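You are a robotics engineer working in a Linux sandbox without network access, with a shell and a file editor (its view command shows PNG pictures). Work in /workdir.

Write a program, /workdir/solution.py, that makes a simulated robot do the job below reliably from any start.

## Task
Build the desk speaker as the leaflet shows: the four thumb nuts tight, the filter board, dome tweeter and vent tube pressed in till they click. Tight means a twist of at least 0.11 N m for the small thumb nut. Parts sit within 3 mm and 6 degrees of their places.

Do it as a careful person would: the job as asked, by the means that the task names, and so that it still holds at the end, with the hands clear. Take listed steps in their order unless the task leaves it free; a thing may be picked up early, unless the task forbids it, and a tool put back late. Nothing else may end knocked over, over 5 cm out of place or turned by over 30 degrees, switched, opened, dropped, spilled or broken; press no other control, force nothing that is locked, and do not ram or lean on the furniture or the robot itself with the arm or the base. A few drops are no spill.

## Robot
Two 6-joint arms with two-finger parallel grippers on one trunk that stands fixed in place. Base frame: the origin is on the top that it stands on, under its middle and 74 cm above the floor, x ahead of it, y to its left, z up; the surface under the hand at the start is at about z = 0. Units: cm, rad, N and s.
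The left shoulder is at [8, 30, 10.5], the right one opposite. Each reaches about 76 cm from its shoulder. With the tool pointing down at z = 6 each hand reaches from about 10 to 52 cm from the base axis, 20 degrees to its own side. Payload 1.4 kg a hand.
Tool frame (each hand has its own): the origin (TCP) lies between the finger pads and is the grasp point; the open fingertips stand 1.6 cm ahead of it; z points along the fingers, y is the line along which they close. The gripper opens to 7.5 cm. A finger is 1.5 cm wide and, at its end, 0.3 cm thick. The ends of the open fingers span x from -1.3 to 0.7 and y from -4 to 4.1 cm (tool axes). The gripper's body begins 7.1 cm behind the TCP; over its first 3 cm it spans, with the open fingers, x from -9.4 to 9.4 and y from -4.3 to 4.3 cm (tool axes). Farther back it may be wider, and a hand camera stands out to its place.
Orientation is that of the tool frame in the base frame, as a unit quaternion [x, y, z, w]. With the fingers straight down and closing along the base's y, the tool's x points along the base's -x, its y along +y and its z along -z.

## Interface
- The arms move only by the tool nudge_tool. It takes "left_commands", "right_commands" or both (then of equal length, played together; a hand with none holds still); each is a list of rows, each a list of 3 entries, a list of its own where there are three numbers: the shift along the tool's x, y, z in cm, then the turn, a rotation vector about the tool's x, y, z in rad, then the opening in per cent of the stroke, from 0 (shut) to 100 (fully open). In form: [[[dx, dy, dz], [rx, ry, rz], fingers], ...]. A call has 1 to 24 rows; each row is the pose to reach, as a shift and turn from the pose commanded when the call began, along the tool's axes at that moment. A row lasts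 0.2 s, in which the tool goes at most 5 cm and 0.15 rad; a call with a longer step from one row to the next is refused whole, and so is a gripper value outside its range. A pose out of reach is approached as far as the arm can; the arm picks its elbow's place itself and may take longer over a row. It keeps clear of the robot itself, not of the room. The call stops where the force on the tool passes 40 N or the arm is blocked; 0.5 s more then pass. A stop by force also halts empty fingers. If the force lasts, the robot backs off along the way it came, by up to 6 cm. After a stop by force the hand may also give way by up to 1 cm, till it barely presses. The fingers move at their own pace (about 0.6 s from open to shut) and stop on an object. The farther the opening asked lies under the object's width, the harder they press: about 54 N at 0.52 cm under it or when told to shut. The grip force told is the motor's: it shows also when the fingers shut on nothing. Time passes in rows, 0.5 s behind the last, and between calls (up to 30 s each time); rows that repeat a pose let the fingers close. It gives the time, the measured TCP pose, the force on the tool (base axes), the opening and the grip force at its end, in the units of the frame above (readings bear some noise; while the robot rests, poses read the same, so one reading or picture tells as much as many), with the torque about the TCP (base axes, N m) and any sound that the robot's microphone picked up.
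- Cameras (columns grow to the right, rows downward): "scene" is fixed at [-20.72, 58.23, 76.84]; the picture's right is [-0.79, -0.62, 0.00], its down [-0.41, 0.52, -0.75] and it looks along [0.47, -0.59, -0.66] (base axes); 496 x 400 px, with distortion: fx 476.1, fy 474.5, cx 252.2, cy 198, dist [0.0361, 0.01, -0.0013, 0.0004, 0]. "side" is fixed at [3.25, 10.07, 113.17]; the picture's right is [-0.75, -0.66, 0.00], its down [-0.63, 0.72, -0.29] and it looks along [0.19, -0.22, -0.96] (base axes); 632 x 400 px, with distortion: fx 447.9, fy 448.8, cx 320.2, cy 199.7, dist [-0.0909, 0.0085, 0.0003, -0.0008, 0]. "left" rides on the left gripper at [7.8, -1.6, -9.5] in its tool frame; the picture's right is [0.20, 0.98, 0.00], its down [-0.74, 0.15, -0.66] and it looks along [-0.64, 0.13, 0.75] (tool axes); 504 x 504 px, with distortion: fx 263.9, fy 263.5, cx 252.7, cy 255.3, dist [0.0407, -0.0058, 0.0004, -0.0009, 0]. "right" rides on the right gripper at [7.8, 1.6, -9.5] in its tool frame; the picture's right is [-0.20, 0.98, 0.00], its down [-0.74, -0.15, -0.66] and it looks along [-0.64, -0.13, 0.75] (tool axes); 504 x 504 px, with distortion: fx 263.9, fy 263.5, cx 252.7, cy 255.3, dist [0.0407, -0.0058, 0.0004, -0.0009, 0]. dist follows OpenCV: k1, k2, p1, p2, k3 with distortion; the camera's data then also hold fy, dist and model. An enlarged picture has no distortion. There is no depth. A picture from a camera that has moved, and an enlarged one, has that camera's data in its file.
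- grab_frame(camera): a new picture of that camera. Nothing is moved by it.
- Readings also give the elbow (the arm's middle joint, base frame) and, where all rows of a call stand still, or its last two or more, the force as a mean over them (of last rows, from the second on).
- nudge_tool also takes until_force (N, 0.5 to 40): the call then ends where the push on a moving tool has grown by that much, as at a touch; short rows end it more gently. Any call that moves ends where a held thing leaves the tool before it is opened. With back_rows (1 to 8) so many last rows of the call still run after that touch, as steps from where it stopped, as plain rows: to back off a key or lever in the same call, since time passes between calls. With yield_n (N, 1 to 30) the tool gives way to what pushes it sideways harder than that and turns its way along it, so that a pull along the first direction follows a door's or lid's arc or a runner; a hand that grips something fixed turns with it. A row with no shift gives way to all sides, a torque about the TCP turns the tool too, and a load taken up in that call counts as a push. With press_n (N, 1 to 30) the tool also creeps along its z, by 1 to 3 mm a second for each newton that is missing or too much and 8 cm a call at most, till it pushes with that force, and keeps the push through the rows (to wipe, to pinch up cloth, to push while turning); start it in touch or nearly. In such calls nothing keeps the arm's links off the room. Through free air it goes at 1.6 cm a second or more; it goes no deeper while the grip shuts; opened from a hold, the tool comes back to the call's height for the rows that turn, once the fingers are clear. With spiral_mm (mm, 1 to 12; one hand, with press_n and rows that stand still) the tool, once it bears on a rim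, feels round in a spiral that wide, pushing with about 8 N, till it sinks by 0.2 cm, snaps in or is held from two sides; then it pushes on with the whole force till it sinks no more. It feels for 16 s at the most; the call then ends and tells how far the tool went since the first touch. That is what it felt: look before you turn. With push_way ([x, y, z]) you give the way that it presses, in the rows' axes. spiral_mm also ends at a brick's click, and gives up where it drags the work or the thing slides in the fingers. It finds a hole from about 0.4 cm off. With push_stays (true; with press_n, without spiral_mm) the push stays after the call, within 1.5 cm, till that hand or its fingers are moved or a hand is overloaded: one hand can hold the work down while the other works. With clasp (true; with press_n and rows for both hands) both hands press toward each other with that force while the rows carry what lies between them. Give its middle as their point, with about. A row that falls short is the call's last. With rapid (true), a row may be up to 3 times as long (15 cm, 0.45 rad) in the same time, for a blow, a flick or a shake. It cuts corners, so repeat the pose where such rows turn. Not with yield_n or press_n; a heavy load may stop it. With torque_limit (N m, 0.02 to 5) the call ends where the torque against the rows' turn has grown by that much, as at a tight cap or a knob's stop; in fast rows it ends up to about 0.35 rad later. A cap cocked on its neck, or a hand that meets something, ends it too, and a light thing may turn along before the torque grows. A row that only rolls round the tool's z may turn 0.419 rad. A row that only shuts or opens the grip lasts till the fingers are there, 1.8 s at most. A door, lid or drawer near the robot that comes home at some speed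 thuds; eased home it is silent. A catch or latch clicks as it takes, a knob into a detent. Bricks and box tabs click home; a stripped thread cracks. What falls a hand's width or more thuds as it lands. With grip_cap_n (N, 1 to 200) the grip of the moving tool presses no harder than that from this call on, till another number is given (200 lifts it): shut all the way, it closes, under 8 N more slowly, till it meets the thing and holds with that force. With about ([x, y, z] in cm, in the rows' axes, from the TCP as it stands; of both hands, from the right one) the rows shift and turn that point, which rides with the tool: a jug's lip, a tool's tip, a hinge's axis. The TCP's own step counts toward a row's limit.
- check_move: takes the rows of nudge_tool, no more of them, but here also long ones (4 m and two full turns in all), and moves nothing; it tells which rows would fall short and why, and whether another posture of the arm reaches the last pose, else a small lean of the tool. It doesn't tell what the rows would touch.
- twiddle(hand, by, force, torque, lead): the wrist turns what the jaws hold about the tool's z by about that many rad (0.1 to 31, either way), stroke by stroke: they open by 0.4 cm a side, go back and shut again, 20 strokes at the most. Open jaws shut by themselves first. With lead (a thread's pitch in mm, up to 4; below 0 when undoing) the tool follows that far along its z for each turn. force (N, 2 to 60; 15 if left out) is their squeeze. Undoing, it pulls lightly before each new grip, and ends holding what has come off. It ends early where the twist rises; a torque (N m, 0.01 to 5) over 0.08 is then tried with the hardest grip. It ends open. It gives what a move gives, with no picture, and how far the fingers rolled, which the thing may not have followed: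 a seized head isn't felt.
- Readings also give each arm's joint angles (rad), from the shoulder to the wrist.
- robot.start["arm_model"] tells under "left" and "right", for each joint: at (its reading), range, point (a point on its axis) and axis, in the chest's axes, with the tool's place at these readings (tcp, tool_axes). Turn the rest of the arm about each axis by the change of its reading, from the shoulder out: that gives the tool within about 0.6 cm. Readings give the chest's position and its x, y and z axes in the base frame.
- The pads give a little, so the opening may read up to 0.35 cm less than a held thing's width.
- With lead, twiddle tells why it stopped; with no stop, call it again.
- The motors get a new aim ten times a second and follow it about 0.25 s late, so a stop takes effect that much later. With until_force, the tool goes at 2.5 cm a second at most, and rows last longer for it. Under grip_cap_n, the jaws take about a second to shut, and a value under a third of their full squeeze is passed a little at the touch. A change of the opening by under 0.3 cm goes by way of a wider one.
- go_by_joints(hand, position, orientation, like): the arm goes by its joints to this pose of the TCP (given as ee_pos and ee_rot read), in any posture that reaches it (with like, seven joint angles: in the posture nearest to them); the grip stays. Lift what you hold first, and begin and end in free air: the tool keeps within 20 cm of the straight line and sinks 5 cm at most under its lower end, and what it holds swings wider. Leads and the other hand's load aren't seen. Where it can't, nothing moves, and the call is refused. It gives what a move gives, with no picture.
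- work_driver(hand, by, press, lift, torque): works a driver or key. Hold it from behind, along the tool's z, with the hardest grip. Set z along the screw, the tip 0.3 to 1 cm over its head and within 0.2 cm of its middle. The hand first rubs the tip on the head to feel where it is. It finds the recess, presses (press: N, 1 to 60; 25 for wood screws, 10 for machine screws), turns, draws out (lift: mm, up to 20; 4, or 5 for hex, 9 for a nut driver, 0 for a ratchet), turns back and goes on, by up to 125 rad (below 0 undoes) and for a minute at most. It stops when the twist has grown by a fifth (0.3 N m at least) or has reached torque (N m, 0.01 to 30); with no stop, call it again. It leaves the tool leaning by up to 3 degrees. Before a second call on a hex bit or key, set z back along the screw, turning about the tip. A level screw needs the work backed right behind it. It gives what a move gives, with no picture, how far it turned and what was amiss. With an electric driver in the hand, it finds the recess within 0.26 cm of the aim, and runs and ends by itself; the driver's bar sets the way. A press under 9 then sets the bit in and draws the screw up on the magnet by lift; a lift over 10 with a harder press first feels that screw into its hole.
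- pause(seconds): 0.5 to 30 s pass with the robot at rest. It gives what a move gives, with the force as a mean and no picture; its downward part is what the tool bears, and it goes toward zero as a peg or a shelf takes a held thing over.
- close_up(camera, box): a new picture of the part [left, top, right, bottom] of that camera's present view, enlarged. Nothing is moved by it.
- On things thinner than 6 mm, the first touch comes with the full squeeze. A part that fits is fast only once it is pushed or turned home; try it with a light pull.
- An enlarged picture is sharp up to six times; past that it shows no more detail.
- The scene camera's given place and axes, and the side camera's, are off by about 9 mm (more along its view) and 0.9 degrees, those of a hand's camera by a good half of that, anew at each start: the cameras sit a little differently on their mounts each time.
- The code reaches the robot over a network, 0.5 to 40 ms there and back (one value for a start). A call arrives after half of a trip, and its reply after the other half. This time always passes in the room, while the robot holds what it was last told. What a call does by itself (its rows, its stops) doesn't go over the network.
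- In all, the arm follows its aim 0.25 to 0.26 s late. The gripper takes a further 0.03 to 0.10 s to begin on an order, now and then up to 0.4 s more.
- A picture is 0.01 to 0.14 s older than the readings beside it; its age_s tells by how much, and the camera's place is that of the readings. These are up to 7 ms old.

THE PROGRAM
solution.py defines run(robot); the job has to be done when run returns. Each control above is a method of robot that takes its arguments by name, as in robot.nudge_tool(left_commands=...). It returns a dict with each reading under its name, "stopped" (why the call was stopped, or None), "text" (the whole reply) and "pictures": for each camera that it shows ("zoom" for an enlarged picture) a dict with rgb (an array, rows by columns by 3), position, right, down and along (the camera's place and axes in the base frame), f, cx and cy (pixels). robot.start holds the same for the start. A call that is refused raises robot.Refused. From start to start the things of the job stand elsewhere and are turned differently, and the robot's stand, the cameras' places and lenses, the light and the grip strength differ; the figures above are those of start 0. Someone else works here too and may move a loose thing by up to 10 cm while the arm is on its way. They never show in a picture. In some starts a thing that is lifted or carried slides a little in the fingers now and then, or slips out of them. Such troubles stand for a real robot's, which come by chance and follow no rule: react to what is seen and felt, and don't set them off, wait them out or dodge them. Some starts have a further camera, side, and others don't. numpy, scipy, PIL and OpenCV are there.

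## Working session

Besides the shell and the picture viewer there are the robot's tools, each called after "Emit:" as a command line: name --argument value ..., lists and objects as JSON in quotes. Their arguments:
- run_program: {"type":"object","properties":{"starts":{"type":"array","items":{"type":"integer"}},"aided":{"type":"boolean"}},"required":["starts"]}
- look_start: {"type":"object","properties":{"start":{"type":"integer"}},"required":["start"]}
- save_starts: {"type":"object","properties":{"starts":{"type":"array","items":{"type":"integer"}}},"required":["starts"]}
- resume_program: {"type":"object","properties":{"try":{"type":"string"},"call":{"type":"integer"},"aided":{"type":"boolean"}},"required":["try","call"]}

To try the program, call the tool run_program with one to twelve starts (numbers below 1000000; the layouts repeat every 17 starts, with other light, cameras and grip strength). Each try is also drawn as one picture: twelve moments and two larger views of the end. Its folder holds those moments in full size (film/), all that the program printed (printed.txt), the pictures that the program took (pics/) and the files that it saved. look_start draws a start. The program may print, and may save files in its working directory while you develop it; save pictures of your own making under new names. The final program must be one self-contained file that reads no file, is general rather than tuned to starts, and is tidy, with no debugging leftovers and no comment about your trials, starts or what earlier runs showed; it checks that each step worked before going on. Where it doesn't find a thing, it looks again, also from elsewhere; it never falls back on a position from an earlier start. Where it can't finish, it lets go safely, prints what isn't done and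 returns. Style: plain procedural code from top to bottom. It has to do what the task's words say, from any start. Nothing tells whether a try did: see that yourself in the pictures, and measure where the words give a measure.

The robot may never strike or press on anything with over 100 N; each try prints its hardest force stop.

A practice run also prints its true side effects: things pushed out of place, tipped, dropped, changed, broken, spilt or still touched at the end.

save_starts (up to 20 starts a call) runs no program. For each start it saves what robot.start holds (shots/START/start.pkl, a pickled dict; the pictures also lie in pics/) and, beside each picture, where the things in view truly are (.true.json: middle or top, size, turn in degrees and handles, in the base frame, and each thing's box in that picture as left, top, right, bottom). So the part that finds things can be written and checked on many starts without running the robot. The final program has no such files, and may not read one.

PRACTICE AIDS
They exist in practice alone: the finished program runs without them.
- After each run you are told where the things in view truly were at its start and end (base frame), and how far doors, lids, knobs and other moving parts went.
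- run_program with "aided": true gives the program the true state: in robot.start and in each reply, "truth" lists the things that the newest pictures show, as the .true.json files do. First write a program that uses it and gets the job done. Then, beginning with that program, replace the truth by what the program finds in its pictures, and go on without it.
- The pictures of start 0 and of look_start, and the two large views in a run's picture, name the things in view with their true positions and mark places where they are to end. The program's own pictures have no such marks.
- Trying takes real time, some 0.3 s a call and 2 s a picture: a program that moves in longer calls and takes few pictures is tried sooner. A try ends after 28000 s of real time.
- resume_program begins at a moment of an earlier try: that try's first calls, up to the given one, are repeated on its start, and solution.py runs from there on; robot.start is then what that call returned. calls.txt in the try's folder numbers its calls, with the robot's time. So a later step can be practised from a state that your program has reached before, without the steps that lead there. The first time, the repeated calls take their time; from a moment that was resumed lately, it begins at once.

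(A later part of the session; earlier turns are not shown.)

Emit:
run_program --starts '[3,4,5]' --aided true

```text
start 3: the program ran to its end; ended at 13 s after 303 calls; force stops 0; side effects: none; picture: runs/016_start3/film.png
truly, at the start (base frame, cm): desk speaker cabinet middle [16.0, -3.7, 3.6], turned 78.0 degrees; damping ring middle [44.5, -46.1, 1.1], turned -172.0 degrees; window brace middle [30.0, -20.5, 3.6], turned -90.0 degrees; walnut dowel middle [44.0, -12.2, 1.5], turned 20.0 degrees; walnut dowel middle [37.3, -12.9, 1.5], turned -56.0 degrees; walnut dowel middle [29.9, 10.7, 1.5], turned 64.0 degrees; walnut dowel middle [41.2, -14.1, 1.5], turned 101.0 degrees; front baffle middle [43.0, 28.7, 2.5], turned -90.0 degrees; bass driver middle [17.2, 18.8, 3.5], turned -108.0 degrees; filter board middle [45.7, -27.9, 1.3], turned -76.0 degrees; small thumb nut middle [44.1, -40.5, 0.7], turned 162.0 degrees; small thumb nut middle [31.1, -37.1, 0.7], turned 29.0 degrees; small thumb nut middle [25.1, -43.8, 0.7], turned 62.0 degrees; small thumb nut middle [31.2, -7.8, 0.7], turned -4.0 degrees; dome tweeter middle [24.0, 34.3, 1.4], turned 14.0 degrees; bass vent tube middle [45.9, -3.6, 2.3], turned 136.0 degrees
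truly, at the end (base frame, cm): desk speaker cabinet middle [16.0, -3.7, 3.6], turned 78.0 degrees; damping ring middle [44.5, -46.1, 1.1], turned -172.0 degrees; window brace middle [30.0, -20.5, 3.6], turned -90.0 degrees; walnut dowel middle [44.0, -12.2, 1.5], turned 20.0 degrees; walnut dowel middle [41.2, -14.1, 1.5], turned 101.0 degrees; front baffle middle [43.0, 28.7, 2.5], turned -90.0 degrees; bass driver middle [17.2, 18.8, 3.5], turned -108.0 degrees; filter board middle [45.7, -27.9, 1.3], turned -76.0 degrees; small thumb nut middle [44.1, -40.5, 0.7], turned 162.0 degrees; small thumb nut middle [31.1, -37.1, 0.7], turned 29.0 degrees; small thumb nut middle [25.1, -43.8, 0.7], turned 62.0 degrees; small thumb nut middle [31.2, -7.8, 0.7], turned -4.0 degrees; dome tweeter middle [24.0, 34.3, 1.4], turned 14.0 degrees; bass vent tube middle [45.9, -3.6, 2.3], turned 136.0 degrees

start 4: the program ran to its end; ended at 9 s after 303 calls; force stops 0; side effects: none; picture: runs/016_start4/film.png
truly, at the start (base frame, cm): desk speaker cabinet middle [33.7, 24.2, 3.6], turned -92.0 degrees; damping ring middle [53.9, -15.7, 1.1], turned -1.0 degrees; window brace middle [35.0, 4.5, 3.6], turned -90.0 degrees; walnut dowel middle [38.6, -16.7, 1.5], turned 134.0 degrees; walnut dowel middle [41.2, -9.9, 1.5], turned 11.0 degrees; walnut dowel middle [43.4, 32.5, 1.5], turned -178.0 degrees; walnut dowel middle [47.3, -5.1, 1.5], turned 8.0 degrees; front baffle middle [53.5, 59.7, 2.5], turned -131.0 degrees; bass driver middle [25.5, 46.7, 3.5], turned -85.0 degrees; filter board middle [19.3, 18.5, 1.3], turned 82.0 degrees; small thumb nut middle [27.5, -22.0, 0.7], turned 65.0 degrees; small thumb nut middle [20.7, 11.1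, 0.7], turned 172.0 degrees; small thumb nut middle [23.6, 2.2, 0.7], turned 79.0 degrees; small thumb nut middle [46.9, 8.1, 0.7], turned -89.0 degrees; dome tweeter middle [13.6, 46.7, 1.4], turned 12.0 degrees; bass vent tube middle [26.3, 8.7, 2.3], turned -95.0 degrees
truly, at the end (base frame, cm): desk speaker cabinet middle [33.7, 24.2, 3.6], turned -92.0 degrees; damping ring middle [53.9, -15.7, 1.1], turned -1.0 degrees; window brace middle [35.0, 4.5, 3.6], turned -90.0 degrees; walnut dowel middle [38.6, -16.7, 1.5], turned 134.0 degrees; walnut dowel middle [41.2, -9.9, 1.5], turned 11.0 degrees; walnut dowel middle [43.4, 32.5, 1.5], turned -178.0 degrees; walnut dowel middle [47.3, -5.1, 1.5], turned 8.0 degrees; front baffle middle [53.5, 59.7, 2.5], turned -131.0 degrees; bass driver middle [25.5, 46.7, 3.5], turned -85.0 degrees; filter board middle [19.3, 18.5, 1.3], turned 82.0 degrees; small thumb nut middle [27.5, -22.0, 0.7], turned 65.0 degrees; small thumb nut middle [20.7, 11.1, 0.7], turned 172.0 degrees; small thumb nut middle [23.6, 2.2, 0.7], turned 79.0 degrees; small thumb nut middle [46.9, 8.1, 0.7], turned -89.0 degrees; dome tweeter middle [13.6, 46.7, 1.4], turned 12.0 degrees; bass vent tube middle [26.3, 8.7, 2.3], turned -95.0 degrees

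start 5: the program ran to its end; ended at 13 s after 303 calls; force stops 0; side effects: none; picture: runs/016_start5/film.png
truly, at the start (base frame, cm): desk speaker cabinet middle [24.6, 1.9, 3.6], turned -82.0 degrees; damping ring middle [47.9, -5.8, 1.1], turned 54.0 degrees; window brace middle [35.0, -15.5, 3.6], turned -90.0 degrees; walnut dowel middle [41.3, -37.1, 1.5], turned -48.0 degrees; walnut dowel middle [20.9, -28.3, 1.5], turned 52.0 degrees; walnut dowel middle [49.3, -44.0, 1.5], turned -19.0 degrees; front baffle middle [48.0, 33.7, 2.5], turned -90.0 degrees; bass driver middle [21.0, 30.3, 3.5], turned 113.0 degrees; filter board middle [40.5, 10.3, 1.3], turned -25.0 degrees; small thumb nut middle [46.4, -22.8, 0.7], turned -124.0 degrees; small thumb nut middle [42.3, -29.4, 0.7], turned -22.0 degrees; small thumb nut middle [59.4, -25.7, 0.7], turned -86.0 degrees; small thumb nut middle [25.9, -37.7, 0.7], turned 57.0 degrees; dome tweeter middle [24.4, 44.1, 1.4], turned -87.0 degrees; bass vent tube middle [49.7, -30.3, 2.3], turned 25.0 degrees; leaflet middle [66.4, 4.0, 13.3], turned -90.0 degrees
truly, at the end (base frame, cm): desk speaker cabinet middle [24.6, 1.9, 3.6], turned -82.0 degrees; damping ring middle [47.9, -5.8, 1.1], turned 54.0 degrees; window brace middle [35.0, -15.5, 3.6], turned -90.0 degrees; walnut dowel middle [20.9, -28.3, 1.5], turned 52.0 degrees; walnut dowel middle [49.3, -44.0, 1.5], turned -19.0 degrees; front baffle middle [48.0, 33.7, 2.5], turned -90.0 degrees; bass driver middle [21.0, 30.3, 3.5], turned 113.0 degrees; filter board middle [40.5, 10.3, 1.3], turned -25.0 degrees; small thumb nut middle [46.4, -22.8, 0.7], turned -124.0 degrees; small thumb nut middle [42.3, -29.4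, 0.7], turned -22.0 degrees; small thumb nut middle [59.4, -25.7, 0.7], turned -86.0 degrees; small thumb nut middle [25.9, -37.7, 0.7], turned 57.0 degrees; dome tweeter middle [24.4, 44.1, 1.4], turned -87.0 degrees; bass vent tube middle [49.7, -30.3, 2.3], turned 25.0 degrees
```

```bash
cd /workdir; ls; wc -l src/*
```

```text
dev
pics
runs
shots
solution.py
src
start0
   61 src/0head.py
   47 src/1arm.py
  135 src/2shapes.py
  126 src/3est.py
  183 src/4fit.py
  308 src/5see.py
  256 src/6move.py
   88 src/7survey.py
  141 src/8plan.py
  140 src/9hold.py
  358 src/9job.py
 1843 total
```

```bash
cd /workdir; cat src/0head.py src/1arm.py src/2shapes.py
```

```text
"""Builds the desk speaker: finds the parts with the hand cameras, then fits them in the leaflet's order."""
from itertools import islice

import cv2
import numpy as np
from scipy.ndimage import gaussian_filter1d, median_filter, minimum_filter1d
from scipy.spatial import ConvexHull
from scipy.spatial.transform import Rotation

W = {}  # All that is known of the robot and the bench during a run.


# ---------------------------------------------------------------- poses

def rx(a):
    return np.array([[1, 0, 0], [0, np.cos(a), -np.sin(a)], [0, np.sin(a), np.cos(a)]])


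def ry(a):
    return np.array([[np.cos(a), 0, np.sin(a)], [0, 1, 0], [-np.sin(a), 0, np.cos(a)]])


def rz(a):
    return np.array([[np.cos(a), -np.sin(a), 0], [np.sin(a), np.cos(a), 0], [0, 0, 1]])


def pose(R, p=0):
    T = np.eye(4)
    T[:3, :3], T[:3, 3] = R, p
    return T


def at(x, y, z, yaw=0):
    return pose(rz(yaw), (x, y, z))


def inv(T):
    return pose(T[:3, :3].T, -T[:3, :3].T @ T[:3, 3])


def apply(T, points):
    return np.asarray(points) @ T[:3, :3].T + T[:3, 3]


def twist(x):
    return pose(cv2.Rodrigues(np.array(x[3:], float))[0], x[:3])


def untwist(T):
    return np.r_[T[:3, 3], Rotation.from_matrix(T[:3, :3]).as_rotvec()]


def adjoint(T):
    R, (x, y, z) = T[:3, :3], T[:3, 3]
    A = np.zeros((6, 6))
    A[:3, :3], A[3:, 3:], A[:3, 3:] = R, R, np.array([[0, -z, y], [z, 0, -x], [-y, x, 0]]) @ R
    return A


def upright(T, z):
    return at(T[0, 3], T[1, 3], z, np.arctan2(T[1, 0] - T[0, 1], T[0, 0] + T[1, 1]))
# ---------------------------------------------------------------- the arms

HANDS = ("left", "right")
BASE = {"left": np.array([6.0, 30.0, 10.5]), "right": np.array([6.0, -30.0, 10.5])}
SIGN = {"left": np.array([-1.0, 1, 1, 1, 1, 1]), "right": np.array([1.0, 1, 1, 1, -1, -1])}
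LOW = np.array([-2.583, -1.536, 0.5, -1.536, 0.035, -2.059])
HIGH = np.array([3.019, 2.059, 3.054, 1.536, 3.107, 2.059])
LINKS = np.array([(0, 0, 0), (2, 0, 0), (0, 0, 26.405), (24.5, 0, 6.0), (0, 0, -7.4), (0, 0, 0)])
AXES = np.eye(3)[[2, 1, 1, 1, 0, 2]]
ZERO = np.array([0, 0, 1, 1, 1, 0]) * np.pi / 2
DOWN = np.diag([-1.0, 1.0, -1.0])
FLANGE = pose(DOWN, (-4.4, 0, -16.63))


def chain(hand, q, errors=None):
    """Frames of the arm's foot, of its six joints and of the tool, each shifted and turned by its error."""
    steps = [pose(turn(angle), link) for turn, angle, link in zip((rz, ry, ry, ry, rx, rz), SIGN[hand] * (q - ZERO), LINKS)]
    frames = [np.eye(4)]
    for k, step in enumerate([at(*BASE[hand]), *steps, FLANGE]):
        frames.append(frames[-1] @ step if errors is None else frames[-1] @ step @ twist(errors[k]))
    return np.array(frames[1:])


def joint_angles(hand, T):
    """Angles that bring the tool of a faultless arm to a pose; out of reach the elbow comes out straight."""
    wrist = T @ inv(FLANGE)
    x, y, z = wrist[:3, 3] - BASE[hand]
    yaw = np.arctan2(y, x)
    M = rz(-yaw) @ wrist[:3, :3]
    pitch = np.arctan2(M[0, 2], M[2, 2])
    out, up = np.hypot(x, y) - 2 + 7.4 * np.sin(pitch), z + 7.4 * np.cos(pitch)
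    upper, fore = 26.405, np.hypot(24.5, 6.0)
    bend = np.arccos(np.clip((out ** 2 + up ** 2 - upper ** 2 - fore ** 2) / (2 * upper * fore), -1, 1))
    shoulder = np.arctan2(out, up) - np.arctan2(fore * np.sin(bend), upper + fore * np.cos(bend))
    elbow = bend + np.arctan2(6.0, 24.5)
    turns = [yaw, shoulder, elbow - np.pi / 2, pitch + np.pi / 2 - shoulder - elbow, -np.arcsin(np.clip(M[1, 2], -1, 1)), np.arctan2(M[1, 0], M[1, 1])]
    return SIGN[hand] * turns + ZERO


def joint_room(q):
    return min((q - LOW).min(), (HIGH - q).min())


def camera_mount(hand):
    s = 1 if hand == "left" else -1
    axes = np.array([[0.2025 * s, -0.7385, -0.6431], [0.9792, 0.1528 * s, 0.1329 * s], [0, -0.6567, 0.7542]])
    return twist(untwist(pose(axes, (7.8, -1.62 * s, -9.48))))
# ---------------------------------------------------------------- shapes

# Colours as (lightness, red - green, blue - green) of the logarithms, with their spreads.
COLOURS = {
    "mat": ((-0.07, -0.205, -0.18), (0.3, 0.033, 0.033)),
    "oak": ((0.1, 0.21, -0.5), (0.45, 0.08, 0.12)),
    "walnut": ((-0.45, 0.28, -0.28), (0.42, 0.09, 0.09)),
    "pale": ((0.25, 0.19, -0.34), (0.38, 0.06, 0.08)),
    "ply": ((0.35, 0.13, -0.21), (0.38, 0.065, 0.085)),
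    "black": ((-0.65, -0.01, -0.02), (0.4, 0.05, 0.055)),
    "hole": ((-1.1, 0.3, -0.35), (0.5, 0.2, 0.22)),
    "grey": ((0.1, -0.01, 0.01), (0.3, 0.035, 0.035)),
    "slate": ((-0.35, -0.04, -0.01), (0.42, 0.045, 0.055)),
    "green": ((-0.48, -0.5, -0.32), (0.3, 0.14, 0.09)),
    "blue": ((-0.2, -0.42, 0.48), (0.3, 0.12, 0.14)),
    "copper": ((-0.5, 0.46, -0.72), (0.42, 0.14, 0.35)),
    "yellow": ((0.0, 0.15, -0.82), (0.3, 0.06, 0.14)),
    "brass": ((-0.3, 0.18, -1.0), (0.45, 0.1, 0.22)),
    "steel": ((0.15, 0.0, -0.03), (0.38, 0.05, 0.07)),
}
COLOUR_NAMES = list(COLOURS)
SIDES = (-1, 1)
CORNERS = [(a, b) for a in SIDES for b in SIDES]


def solid(points, colour, hole=False):
    """A convex piece; a hole is cut out of the pieces listed before it."""
    points = np.array(points, float)
    hull = ConvexHull(points)
    planes = hull.equations
    face, k = np.nonzero(hull.neighbors > np.arange(len(planes))[:, None])
    other = hull.neighbors[face, k]
    bent = np.sum(planes[face, :3] * planes[other, :3], 1) < 0.9999
    face, k, other = face[bent], k[bent], other[bent]
    return dict(points=points, ends=np.c_[hull.simplices[face, (k + 1) % 3], hull.simplices[face, (k + 2) % 3]],
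                faces=np.stack([planes[face, :3], planes[other, :3]], 1), colour=COLOUR_NAMES.index(colour), hole=hole,
                planes=planes[np.unique(np.round(planes, 4) + 0.0, axis=0, return_index=True)[1]])


def box(xs, ys, zs, colour):
    return solid([(x, y, z) for x in xs for y in ys for z in zs], colour)


def circle(radius):
    sides = 32 if radius > 0.77 else 16
    angles = np.arange(sides) * 2 * np.pi / sides
    return np.c_[np.cos(angles), np.sin(angles)] * (1 + np.pi ** 2 / sides ** 2 / 3)


def lathe(x, y, profile, colour, hole=False):
    """A round piece from its (radius, height) profile."""
    ring = circle(max(r for r, z in profile))
    return solid([(x + r * c, y + r * s, z) for r, z in profile for c, s in ring], colour, hole)


def bore(x, y, radius, zs, colour):
    return lathe(x, y, [(radius, z) for z in zs], colour, True)


def shape(*solids, turned=False):
    first = np.cumsum([0] + [len(s["points"]) for s in solids])
    points = np.vstack([s["points"] for s in solids])
    middle = (points.min(0) + points.max(0)) / 2
    return dict(points=points, ends=np.vstack([s["ends"] + n for s, n in zip(solids, first)]),
                faces=np.vstack([s["faces"] for s in solids]), planes=np.vstack([s["planes"] for s in solids]).astype(np.float32),
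                starts=np.cumsum([0] + [len(s["planes"]) for s in solids])[:-1],
                colour=np.array([s["colour"] for s in solids]), hole=np.array([s["hole"] for s in solids]),
                lids=np.concatenate([s["hole"] & (np.abs(s["planes"][:, 2]) > 0.999) for s in solids]),
                turned=turned, middle=middle, radius=np.linalg.norm(points - middle, axis=1).max())


def cabinet_shape():
    pieces = [box((-11.5, 11.5), (-7, 7), (0, 1.2), "oak"), lathe(-4.6, 0, [(0.52, 1.2), (0.52, 2.4), (0.32, 3.2)], "pale")]
    for k in SIDES:
        pieces += [box((-9.1, 9.1), (7 * k, 5.8 * k), (1.2, 7.2), "oak"), box((11.5 * k, 10.3 * k), (-4.6, 4.6), (1.2, 7.2), "oak"),
                   box((6.2 + 2.02 * k, 6.2 + 2.35 * k), (-3.15, 3.15), (1.2, 1.58), "hole"),
                   box((4.18, 8.22), (2.82 * k, 3.15 * k), (1.2, 1.58), "hole")]
    for a, b in CORNERS:
        pieces += [box((11.5 * a, 9.1 * a), (7 * b, 4.6 * b), (1.2, 7.2), "walnut"), bore(10.3 * a, 5.8 * b, 0.41, (5.3, 7.2), "hole"),
                   box((1.8 + 0.48 * a, 1.8 + 1.08 * a), (5.2 * b, 5.8 * b), (1.2, 6.95), "pale")]
    return shape(*pieces)


def brace_pieces(z):
    windows = [[(x, 2.6 * k + 1.52 * c, z + 2.6 + 1.52 * s) for x in (-0.45, 0.45) for c, s in circle(1.52)] for k in SIDES]
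    return [box((-0.45, 0.45), (-5.75, 5.75), (z, z + 5.9), "ply")] + [solid(window, "ply", True) for window in windows]


def gripper_shape(hand, gap):
    half, side = gap / 2, 1 if hand == "right" else -1
    pieces = [box((0.68, -4), (side * (-half - 2.5), side * (3.3 - half)), (-6.2, -6.65), "black"),
              box((-0.6, -9.4), (-4.2, 4.2), (-7.1, -14), "black")]
    for k in SIDES:
        tip, knee, root = ([(x, k * (half + y), z) for x in (0.68, back) for y in (inner, outer)] for z, back, inner, outer in FINGER)
        pieces += [solid(tip + knee, "black"), solid(knee + root, "black"),
                   box((0.68, -6.6), (k * (half + 0.52), k * (half + 2.5)), (-5.09, -5.9), "black")]
    return shape(*pieces)


# Sections of a finger: tool z, its back edge, and its inner and outer face beyond half the opening.
FINGER = ((1.6, -0.4, -0.045, 0.33), (-0.87, -2.69, 0.107, 0.736), (-5.09, -6.6, 0.368, 2.495))
HOLDER = [box((-2.5, -0.54), (-7.5, 7.5), (0, 1.75), "pale"), box((0.54, 8.5), (-7.5, 7.5), (0, 1.75), "pale"),
          box((-0.54, 0.54), (-7.5, 7.5), (0, 0.6), "pale")] + [bore(6, 1.8 * n, 0.42, (0.6, 1.75), "hole") for n in (-3, -1, 1, 3)]
SHAPES = {
    "mat": shape(box((-300, 300), (-300, 300), (-1, 0), "mat")),
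    "cabinet": cabinet_shape(),
    "baffle": shape(box((-11.5, 11.5), (-7, 7), (0, 1.2), "oak"), bore(-4.6, 0, 4.04, (0, 1.2), "oak"),
                    bore(6.2, 2.7, 1.72, (0, 1.2), "oak"), bore(6.2, -3.4, 1.52, (0, 1.2), "oak"),
                    *[bore(10.3 * a, 5.8 * b, 0.42, (0, 1.2), "hole") for a, b in CORNERS],
                    *[lathe(-4.6 + 3.32 * a, 3.32 * b, [(0.225, 1.2), (0.225, 2.6)], "steel") for a, b in CORNERS]),
    "holder": shape(*HOLDER, *brace_pieces(0.6)),
    "empty holder": shape(*HOLDER),
    "brace": shape(*brace_pieces(0)),
    "driver": shape(lathe(0, 0, [(3, 0), (3, 2)], "black"), lathe(0, 0, [(2.5, 2), (3.9, 3.62)], "black"),
                    lathe(0, 0, [(5.5, 3.62), (5.5, 4.02)], "black"), lathe(0, 0, [(1.1, 2.8), (3.245, 4.02)], "yellow", True),
                    lathe(0, 0, [(1.12, 2.8), (1.12, 5.6), (0.97, 6.15), (0.56, 6.57), (0.1, 6.72)], "copper"), turned=True),
    "board": shape(box((-2, 2), (-2.8, 2.8), (0, 0.6), "green"), box((-1.39, 1.39), (-2.29, -0.9), (0.6, 2.6), "blue"),
                   lathe(0, 1.1, [(1.4, 0.6), (1.4, 0.8)], "black"), lathe(0, 1.1, [(1.26, 0.8), (1.26, 2.4)], "copper"),
                   lathe(0, 1.1, [(1.4, 2.4), (1.4, 2.6)], "black")),
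    "ring": shape(lathe(0, 0, [(2.6, 0), (2.7, 0.1), (2.7, 2.1), (2.6, 2.2)], "grey"), bore(0, 0, 0.6, (0, 2.2), "slate"), turned=True),
    "tweeter": shape(lathe(0, 0, [(1.7, 0), (1.7, 1.8)], "black"), lathe(0, 0, [(2.6, 1.8), (2.6, 2.6), (2.5, 2.7)], "black"),
                     lathe(0, 0, [(1.2, 2.1), (2, 2.7)], "black", True), lathe(0, 0, [(1.08, 2.1), (0.78, 2.35), (0.3, 2.5)], "slate"), turned=True),
    "tube": shape(lathe(0, 0, [(1.5, 0), (1.5, 3.6)], "slate"), lathe(0, 0, [(2, 3.6), (2, 4.4), (1.9, 4.5)], "slate"),
                  lathe(0, 0, [(1.26, 3.98), (1.59, 4.5)], "slate", True), bore(0, 0, 1.26, (0, 4.03), "slate"), turned=True),
    "nut": shape(lathe(0, 0, [(0.555, 0), (0.555, 0.52)], "brass"),
                 lathe(0, 0, [(0.82, 0.52), (0.886, 0.585), (0.886, 1.335), (0.82, 1.4)], "brass"), bore(0, 0, 0.3, (0, 1.4), "brass"), turned=True),
    "dowel": shape(lathe(0, 0, [(0.285, 0), (0.39, 0.105), (0.39, 2.895), (0.285, 3)], "walnut"), turned=True),
}
# The leaflet's stand, from the middle of its front edge; it leans back.
LEAFLET = shape(solid([(x, y, z) for x, z in ((-0.5, 0), (11.5, 27), (14, 27), (20, 0)) for y in (-22, 22)], "steel"))
# The mast between the arms, and what rides on the frame of each joint.
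MAST = shape(lathe(0, 0, [(4.5, 0), (4.5, 10)], "slate"), lathe(0, 0, [(2.5, 10), (2.5, 40)], "slate"))
LIMBS = (shape(box((-4, 4), (-10, 10), (-10.5, -9.5), "black"), lathe(0, 0, [(4.5, -9.5), (4.5, 4)], "black")),
         shape(box((-4, 4), (-4, 4), (-4, 30), "steel")), shape(box((-4, 28), (-3.5, 3.5), (-1, 9.5), "steel")),
         shape(box((-4, 4), (-4, 4), (-11, 3.5), "black")), shape(box((-4, 4), (-4, 4), (-5, 3), "black")))
```

```bash
cd /workdir; cat src/3est.py src/4fit.py
```

```text
# ---------------------------------------------------------------- one Kalman filter for the arms' faults and the things' poses

ARM_STATES = 72
SLACK, OFFSET, SAG, PLAY, MOUNT = (np.arange(42 + 6 * k, 48 + 6 * k) for k in range(5))
SLACK_SPREAD = np.array([0.04] * 3 + [0.0018] * 3)
ARM_SPREAD = np.r_[[0.2] * 3, [0.012] * 3, np.tile([0.1] * 3 + [0.006] * 3, 6), SLACK_SPREAD,
                   [0.045] * 6, [0.01] * 6, [0.003] * 6, 0.3, 0.3, 0.6, [0.007] * 3]
FIT_NOISE = np.diag(np.square([0.012] * 3 + [0.0012] * 3))
LINK_MASSES = np.array([0, 0.6, 1.0, 0.6, 0.5, 0.9])


def true_chain(hand, q):
    """Where the arm's frames really are at these joint readings, and how their errors depend on the arm's states."""
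    frames = chain(hand, q)
    centres = (frames[1:-1, :3, 3] + frames[2:, :3, 3]) / 2
    E = np.eye(48, ARM_STATES)
    for k, frame in enumerate(frames[1:-1]):
        lever, axis = LINK_MASSES[k:] @ (centres[k:] - frame[:3, 3]), frame[:3, :3] @ AXES[k]
        torque = (axis[1] * lever[0] - axis[0] * lever[1]) / 40
        E[6 * k + 9:6 * k + 12, [OFFSET[k], SAG[k], PLAY[k]]] = np.outer(AXES[k], (SIGN[hand][k], torque, W[hand]["play"][k]))
    return chain(hand, q, (E @ W["x"][W[hand]["states"]]).reshape(8, 6)), E


def true_tool(hand, q):
    """Where the tool really is at these joint readings, and how that depends on the state."""
    frames, E = true_chain(hand, q)
    back, J = inv(frames[-1]), np.zeros((6, len(W["x"])))
    J[:, W[hand]["states"]] = np.hstack([adjoint(back @ frame) for frame in frames]) @ E
    return frames[-1], J


def readings_for(hand, T):
    """The joint readings at which the tool really is at this pose."""
    aim = T
    for _ in range(4):
        q = joint_angles(hand, aim) - W["x"][W[hand]["states"][OFFSET]]
        aim = aim @ inv(true_chain(hand, q)[0][-1]) @ T
    return q


def placed(thing):
    """Pose of a hand, camera or thing in the base frame, and how that depends on the state."""
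    if thing is None:
        return np.eye(4), np.zeros((6, len(W["x"])))
    if "q" in thing:
        return true_tool(thing["hand"], thing["q"])
    (T, J), slot = placed(thing["on"]), thing["slot"]
    offset = thing["T"] @ twist(W["x"][slot])
    J = adjoint(inv(offset)) @ J
    J[:, slot] += np.eye(6)
    return T @ offset, J


def where(thing):
    return placed(thing)[0]


def relative(viewer, thing):
    """Pose of a thing as seen from another, how that depends on the state, and its covariance."""
    (V, by_viewer), (T, by_thing) = placed(viewer), placed(thing)
    J = by_thing - adjoint(inv(T) @ V) @ by_viewer
    return inv(V) @ T, J, J @ W["P"] @ J.T + FIT_NOISE


def put(thing, on, T, spread):
    """Forgets a thing's pose and starts from this one, given in the frame of what it is on."""
    if "slot" not in thing:
        thing["slot"] = np.arange(6) + len(W["x"])
        W["x"], W["P"] = np.pad(W["x"], (0, 6)), np.pad(W["P"], (0, 6))
    slot = thing["slot"]
    W["x"][slot], W["P"][slot], W["P"][:, slot] = 0, 0, 0
    thing.update(on=on, T=T)
    loosen(thing, spread)


def loosen(thing, spread):
    W["P"][np.ix_(thing["slot"], thing["slot"])] += np.diag(np.square(spread)) if np.ndim(spread) == 1 else spread


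def fuse(camera, thing, T, information):
    """Iterated update with a fitted pose and the information of its edges."""
    x, P = W["x"], W["P"]
    for _ in range(3):
        expected, J, S = relative(camera, thing)
        W["x"] = x + P @ J.T @ np.linalg.solve(S, untwist(inv(expected) @ T) + J @ (W["x"] - x))
    P = P - P @ J.T @ np.linalg.solve(np.eye(6) + information @ S, information) @ J @ P
    W["P"] = (P + P.T) / 2


def read_arms(reply):
    for hand in HANDS:
        arm = W[hand]
        q = np.delete(np.array(reply[hand + "_joint angles"], float), 2)
        frames = chain(hand, q)
        J = np.array([np.cross(s * frame[:3, :3] @ axis, frames[-1, :3, 3] - frame[:3, 3]) for frame, axis, s in zip(frames[1:], AXES, SIGN[hand])])
        q = q + J @ np.linalg.solve(J.T @ J + 100 * np.eye(3), reply[hand + "_ee_pos"] - frames[-1, :3, 3])
        moved, slack = q - arm.get("q", q), arm["states"][SLACK]
        kept = np.exp(-np.linalg.norm(moved) / 0.4)
        W["x"][slack] *= kept
        W["P"][slack] *= kept
        W["P"][:, slack] *= kept
        W["P"][slack, slack] += (1 - kept ** 2) * SLACK_SPREAD ** 2
        gap = reply[hand + "_finger_gap"]
        arm.update(q=q, play=np.clip(arm["play"] + moved * SIGN[hand] / 0.004, -1, 1), gap=gap)
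        if abs(gap - arm.get("drawn", -1)) > 0.01:
            arm.update(shape=gripper_shape(hand, gap), drawn=gap)


def begin(robot):
    W.clear()
    W.update(robot=robot, x=np.zeros(2 * ARM_STATES), P=np.diag(np.tile(ARM_SPREAD, 2) ** 2), rng=np.random.default_rng(0),
             working=None, clicked=False, disturbed=False, views=[], unseen=np.ones(len(CELLS)), cameras={})
    for k, hand in enumerate(HANDS):
        W[hand] = dict(hand=hand, kind="gripper", states=np.arange(ARM_STATES) + k * ARM_STATES, play=np.zeros(6), opening=7.5, load=None)
        W["cameras"][hand] = dict(name=hand, on=W[hand], T=camera_mount(hand), slot=W[hand]["states"][MOUNT])
    for name, picture in robot.start["pictures"].items():
        if name not in HANDS:
            W["cameras"][name] = dict(name=name)
            axes = np.array([picture["right"], picture["down"], picture["along"]]).T
            put(W["cameras"][name], None, twist(untwist(pose(axes, picture["position"]))), [0.6, 0.6, 1.2, 0.012, 0.012, 0.012])
        W["cameras"][name].update(balance=np.array([4.8, 0, 0]), trust=1e-4, focal=picture["f"], centre=(picture["cx"], picture["cy"]),
                                  size=np.array(picture["rgb"].shape[1::-1]))
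    W["things"] = [dict(kind=kind, shape=SHAPES[kind], state="missing", failed=[]) for kind in PARTS]
    call("pause", seconds=0.5)
    for hand in HANDS:
        W[hand]["aimed"] = chain(hand, W[hand]["q"])[-1]
# ---------------------------------------------------------------- fitting a shape to a picture

def cast(scene, rays):
    """Depth, colour and index of what the camera's rays meet first; scene lists (shape, pose in the camera)."""
    depth, colour, which = np.full(len(rays), 1e4), np.zeros(len(rays), int), np.full(len(rays), -1)
    unit = rays / np.linalg.norm(rays, axis=1)[:, None]
    for n, (body, T) in enumerate(scene):
        centre = apply(T, body["middle"])
        near = np.nonzero(centre @ centre - np.maximum(unit @ centre, 0) ** 2 < body["radius"] ** 2)[0]
        if not len(near):
            continue
        normals = body["planes"][:, :3]
        slope = (rays[near] @ T[:3, :3]).astype(np.float32) @ normals.T + np.float32(1e-9)
        t = -(normals @ inv(T)[:3, 3] + body["planes"][:, 3]).astype(np.float32) / slope
        enter = np.maximum.reduceat(np.where(slope < 0, t, -1e4), body["starts"], axis=1)
        leave = np.minimum.reduceat(np.where(slope > 0, t, 1e4), body["starts"], axis=1)
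        tint = np.tile(body["colour"], (len(near), 1))
        for h in np.nonzero(body["hole"])[0]:
            first, last = enter[:, h:h + 1], leave[:, h:h + 1]
            inside = (first < last) & (enter[:, :h] > first - 0.01) & (enter[:, :h] < last) & ~body["hole"][:h]
            enter[:, :h] = np.where(inside, last + 0.005, enter[:, :h])
            tint[:, :h][inside] = body["colour"][h]
        enter[(enter >= leave) | (enter < 0) | body["hole"]] = 1e4
        nearest = np.arange(len(near)), enter.argmin(1)
        front = enter[nearest] < depth[near]
        depth[near[front]], colour[near[front]], which[near[front]] = enter[nearest][front], tint[nearest][front], n
    return depth, colour, which


def tones(rgb):
    v = np.log(np.asarray(rgb, np.float32) + 8)
    return np.stack([v.mean(-1), v[..., 0] - v[..., 1], v[..., 2] - v[..., 1]], -1)


def likeness(image, colour):
    mean, spread = np.array(COLOURS[colour], np.float32)
    return 1 / (1 + np.sum(((image - mean) / spread) ** 2, -1) / 6) ** 3


def colour_map(view, colour):
    if colour not in view["maps"]:
        view["maps"][colour] = likeness(view["image"], colour)
    return view["maps"][colour]


def lookup(image, uv):
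    return cv2.remap(image, np.ascontiguousarray(uv, np.float32), None, cv2.INTER_LINEAR)


def project(view, points):
    return points[..., :2] / np.maximum(points[..., 2:], 0.1) * view["focal"] + view["centre"]


def rays_of(view, uv):
    return np.c_[(uv - view["centre"]) / view["focal"], np.ones(len(uv))]


def in_view(view, uv, margin):
    return np.all((uv > margin) & (uv < view["size"] - 1 - margin), -1)


def flow(view, T, points):
    """Motion of the body's points in the picture for a small shift and turn of the body in its own axes."""
    p = apply(T, points)
    J = np.zeros((len(p), 2, 3))
    J[:, [0, 1], [0, 1]], J[:, :, 2] = view["focal"] / p[:, 2:], -view["focal"] * p[:, :2] / p[:, 2:] ** 2
    J = J @ T[:3, :3]
    return np.concatenate([J, np.cross(points[:, None], J)], 2)


def outline(view, body, T, others, count):
    """Points on the visible edges of a body, their normals in the picture and the colours at both sides."""
    a, b = body["points"][body["ends"][:, 0]], body["points"][body["ends"][:, 1]]
    facing = np.einsum("ijk,ik->ij", body["faces"], inv(T)[:3, 3] - a) > 0
    edge = (facing[:, 0] != facing[:, 1]) | (np.sum(body["faces"][:, 0] * body["faces"][:, 1], 1) < 0.8)
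    edge &= (apply(T, a)[:, 2] > 1) & (apply(T, b)[:, 2] > 1)
    a, b = a[edge], b[edge]
    along = project(view, apply(T, b)) - project(view, apply(T, a))
    length = np.minimum(np.linalg.norm(along, axis=1), 1200) + 1e-6
    marks = np.arange(0.5, length.sum(), max(2.0, length.sum() / count))
    k = np.searchsorted(np.cumsum(length), marks)
    points = a[k] + ((np.cumsum(length)[k] - marks) / length[k])[:, None] * (b - a)[k]
    z, uv = apply(T, points)[:, 2], project(view, apply(T, points))
    normal = along[k, ::-1] * [1, -1] / (np.linalg.norm(along[k], axis=1)[:, None] + 1e-9)
    scene = [(body, T)] + others
    keep = np.nonzero(in_view(view, uv, 5))[0]
    keep = keep[cast(scene, rays_of(view, uv[keep]))[0] > z[keep] - 0.06]
    beside = np.vstack([uv[keep] - 2 * normal[keep], uv[keep] + 2 * normal[keep]])
    depth, colour, which = (v.reshape(2, -1) for v in cast(scene, rays_of(view, beside)))
    z, step = z[keep], 2 * z[keep] / view["focal"][0]
    shows = (colour[0] != colour[1]) | (np.abs(np.sum(z / depth, 0) - 2) * z > 0.5 * step)
    good = shows & np.any(which == 0, 0) & np.all((which == 0) | (depth > z - 3 * step), 0)
    return points[keep[good]], uv[keep[good]], normal[keep[good]], colour[:, good]


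def colour_scores(view, body, T, others, shifts, reach):
    """How well the colours at both sides of the edges agree, for each small change of the pose."""
    points, uv, normal, _ = outline(view, body, T, others, 500)
    if len(uv) < 8:
        return np.full(len(shifts), -4.0)
    probes = np.vstack([uv - reach * normal, uv + reach * normal])
    colours = cast([(body, T)] + others, rays_of(view, probes))[1]
    J = np.tile(flow(view, T, points), (2, 1, 1)).astype(np.float32)
    places = probes.astype(np.float32) + np.einsum("nia,ka->kni", J, shifts.astype(np.float32), optimize=True)
    scores = [np.log(0.03 + lookup(colour_map(view, COLOUR_NAMES[c]), places[:, colours == c])).sum(1) for c in np.unique(colours)]
    return sum(scores) / len(probes)


def blur_of(view, body, T, cov):
    """By how many pixels the body may be off."""
    J = flow(view, T, body["middle"] + np.vstack([np.eye(3), -np.eye(3)]) * body["radius"] * 0.3)
    return np.sqrt(np.median(np.einsum("nia,ab,nib->n", J, cov, J)))


def search(view, body, T, cov, others):
    """Coarse pose, by drawing poses ever closer round those whose colours agree best."""
    x, spread, weights = np.zeros(6), cov, np.linspace(1, 0.05, 25) ** 2
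    scale = view["focal"][0] / max(apply(T, body["middle"])[2], 3)
    for turn in range(6):
        shifts = W["rng"].standard_normal((1500 if turn < 2 else 500, 6)) @ np.linalg.cholesky(spread).T
        reach = np.clip(0.4 * blur_of(view, body, T, spread), 2, max(2, min(0.45, body["radius"] / 6) * scale))
        draws = x + shifts
        scores = 60 * colour_scores(view, body, T @ twist(x), others, shifts, reach) - 0.5 * np.sum(draws @ np.linalg.inv(cov) * draws, 1)
        best = draws[np.argsort(-scores)[:25]]
        x, spread = weights @ best / weights.sum(), 0.8 * np.cov(best.T, aweights=weights) + 0.12 * spread
    return T @ twist(x)


def edge_candidates(view, uv, normal, colours):
    """Offsets along each normal where an edge shows, and how much it looks like the expected one."""
    line = uv[:, None] + np.arange(-13, 14)[None, :, None] * normal[:, None]
    rgb = sum(lookup(view["smooth"], line + k * normal[:, None, ::-1] * [1, -1]) for k in (-1, 0, 1)) / 3
    profile, change = tones(rgb) - view["balance"], rgb[:, 4:-2] - rgb[:, 2:-4]
    step = np.sqrt(change.mean(2) ** 2 + 2 * (change[..., 0] - change[..., 1]) ** 2 + (change[..., 2] - change[..., 1]) ** 2)
    power = 1 / (1 + (0.08 * (rgb[:, 3:-3].mean(2) + 25) / (step + 1e-6)) ** 2)
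    for side, beside in zip(colours, (profile[:, :-6], profile[:, 6:])):
        for c in np.unique(side):
            power[side == c] *= 0.1 + likeness(beside[side == c], COLOUR_NAMES[c]) ** 0.5
    before, middle, after = step[:, :-2], step[:, 1:-1], step[:, 2:]
    peak = (middle >= before) & (middle > after)
    offsets = np.arange(-9, 10) + 0.5 * (before - after) / np.minimum(before - 2 * middle + after, -1e-6)
    return np.where(peak, offsets, 99), power[:, 1:-1] * peak


def refine(view, body, T, prior, cov, others):
    """Gauss-Newton fit of the edges. Returns the pose, its information and the share of the edges found."""
    belief = np.linalg.inv(cov)
    for span in (9, 5, 3, 2):
        points, uv, normal, colours = outline(view, body, T, others, 1600)
        if len(uv) < 8:
            return T, np.zeros((6, 6)), 0.0
        offsets, power = edge_candidates(view, uv, normal, colours)
        J = np.einsum("ni,nia->na", normal, flow(view, T, points)) * [1, 1, 1, 1, 1, not body["turned"]]
        x, gap = np.zeros(6), untwist(inv(prior) @ T)
        for width in np.geomspace(span, span / 2, 4):
            error = offsets - (J @ x)[:, None]
            weight = power / (1 + (error / width) ** 2) ** 2
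            chosen = np.arange(len(uv)), weight.argmax(1)
            w = weight[chosen] * min(1, 40 / (weight[chosen].sum() + 1e-9)) / max(0.7, width / 2) ** 2
            information = (J.T * w) @ J
            x = x + np.linalg.solve(information + belief, J.T @ (w * error[chosen]) - belief @ (gap + x))
        T = T @ twist(x)
    return T, information, float(np.mean(weight[chosen] > 0.12))


def agreement(view, body, T, others):
    """The share of a body that is in sight, how many pixels that is, and the shares of them in its colours and in those behind it."""
    corners = apply(T, body["points"])
    if corners[:, 2].max() < 2:
        return 0, 0, 0, 0
    corners = project(view, corners[corners[:, 2] > 1])
    low, high = np.clip(corners.min(0), -300, 800), np.clip(corners.max(0), -300, 800)
    uv = np.stack(np.meshgrid(*np.linspace(low, high, 24).T), -1).reshape(-1, 2)
    uv = uv[cast([(body, T)], rays_of(view, uv))[2] == 0]
    _, colours, which = cast([(body, T)] + others, rays_of(view, uv))
    seen = (which == 0) & in_view(view, uv, 2)
    if not seen.any():
        return 0, 0, 0, 0
    pixels = lookup(view["image"], uv[None, seen])[0]
    like = np.array([likeness(pixels, name) for name in COLOUR_NAMES])
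    own, behind = (like[c, np.arange(len(pixels))] for c in (colours[seen], cast(others, rays_of(view, uv[seen]))[1]))
    area = seen.sum() * np.prod(high - low) / 23 ** 2
    return seen.mean(), area, np.mean(own > np.maximum(0.04, like[0])), np.mean(behind > np.maximum(0.04, own))
```

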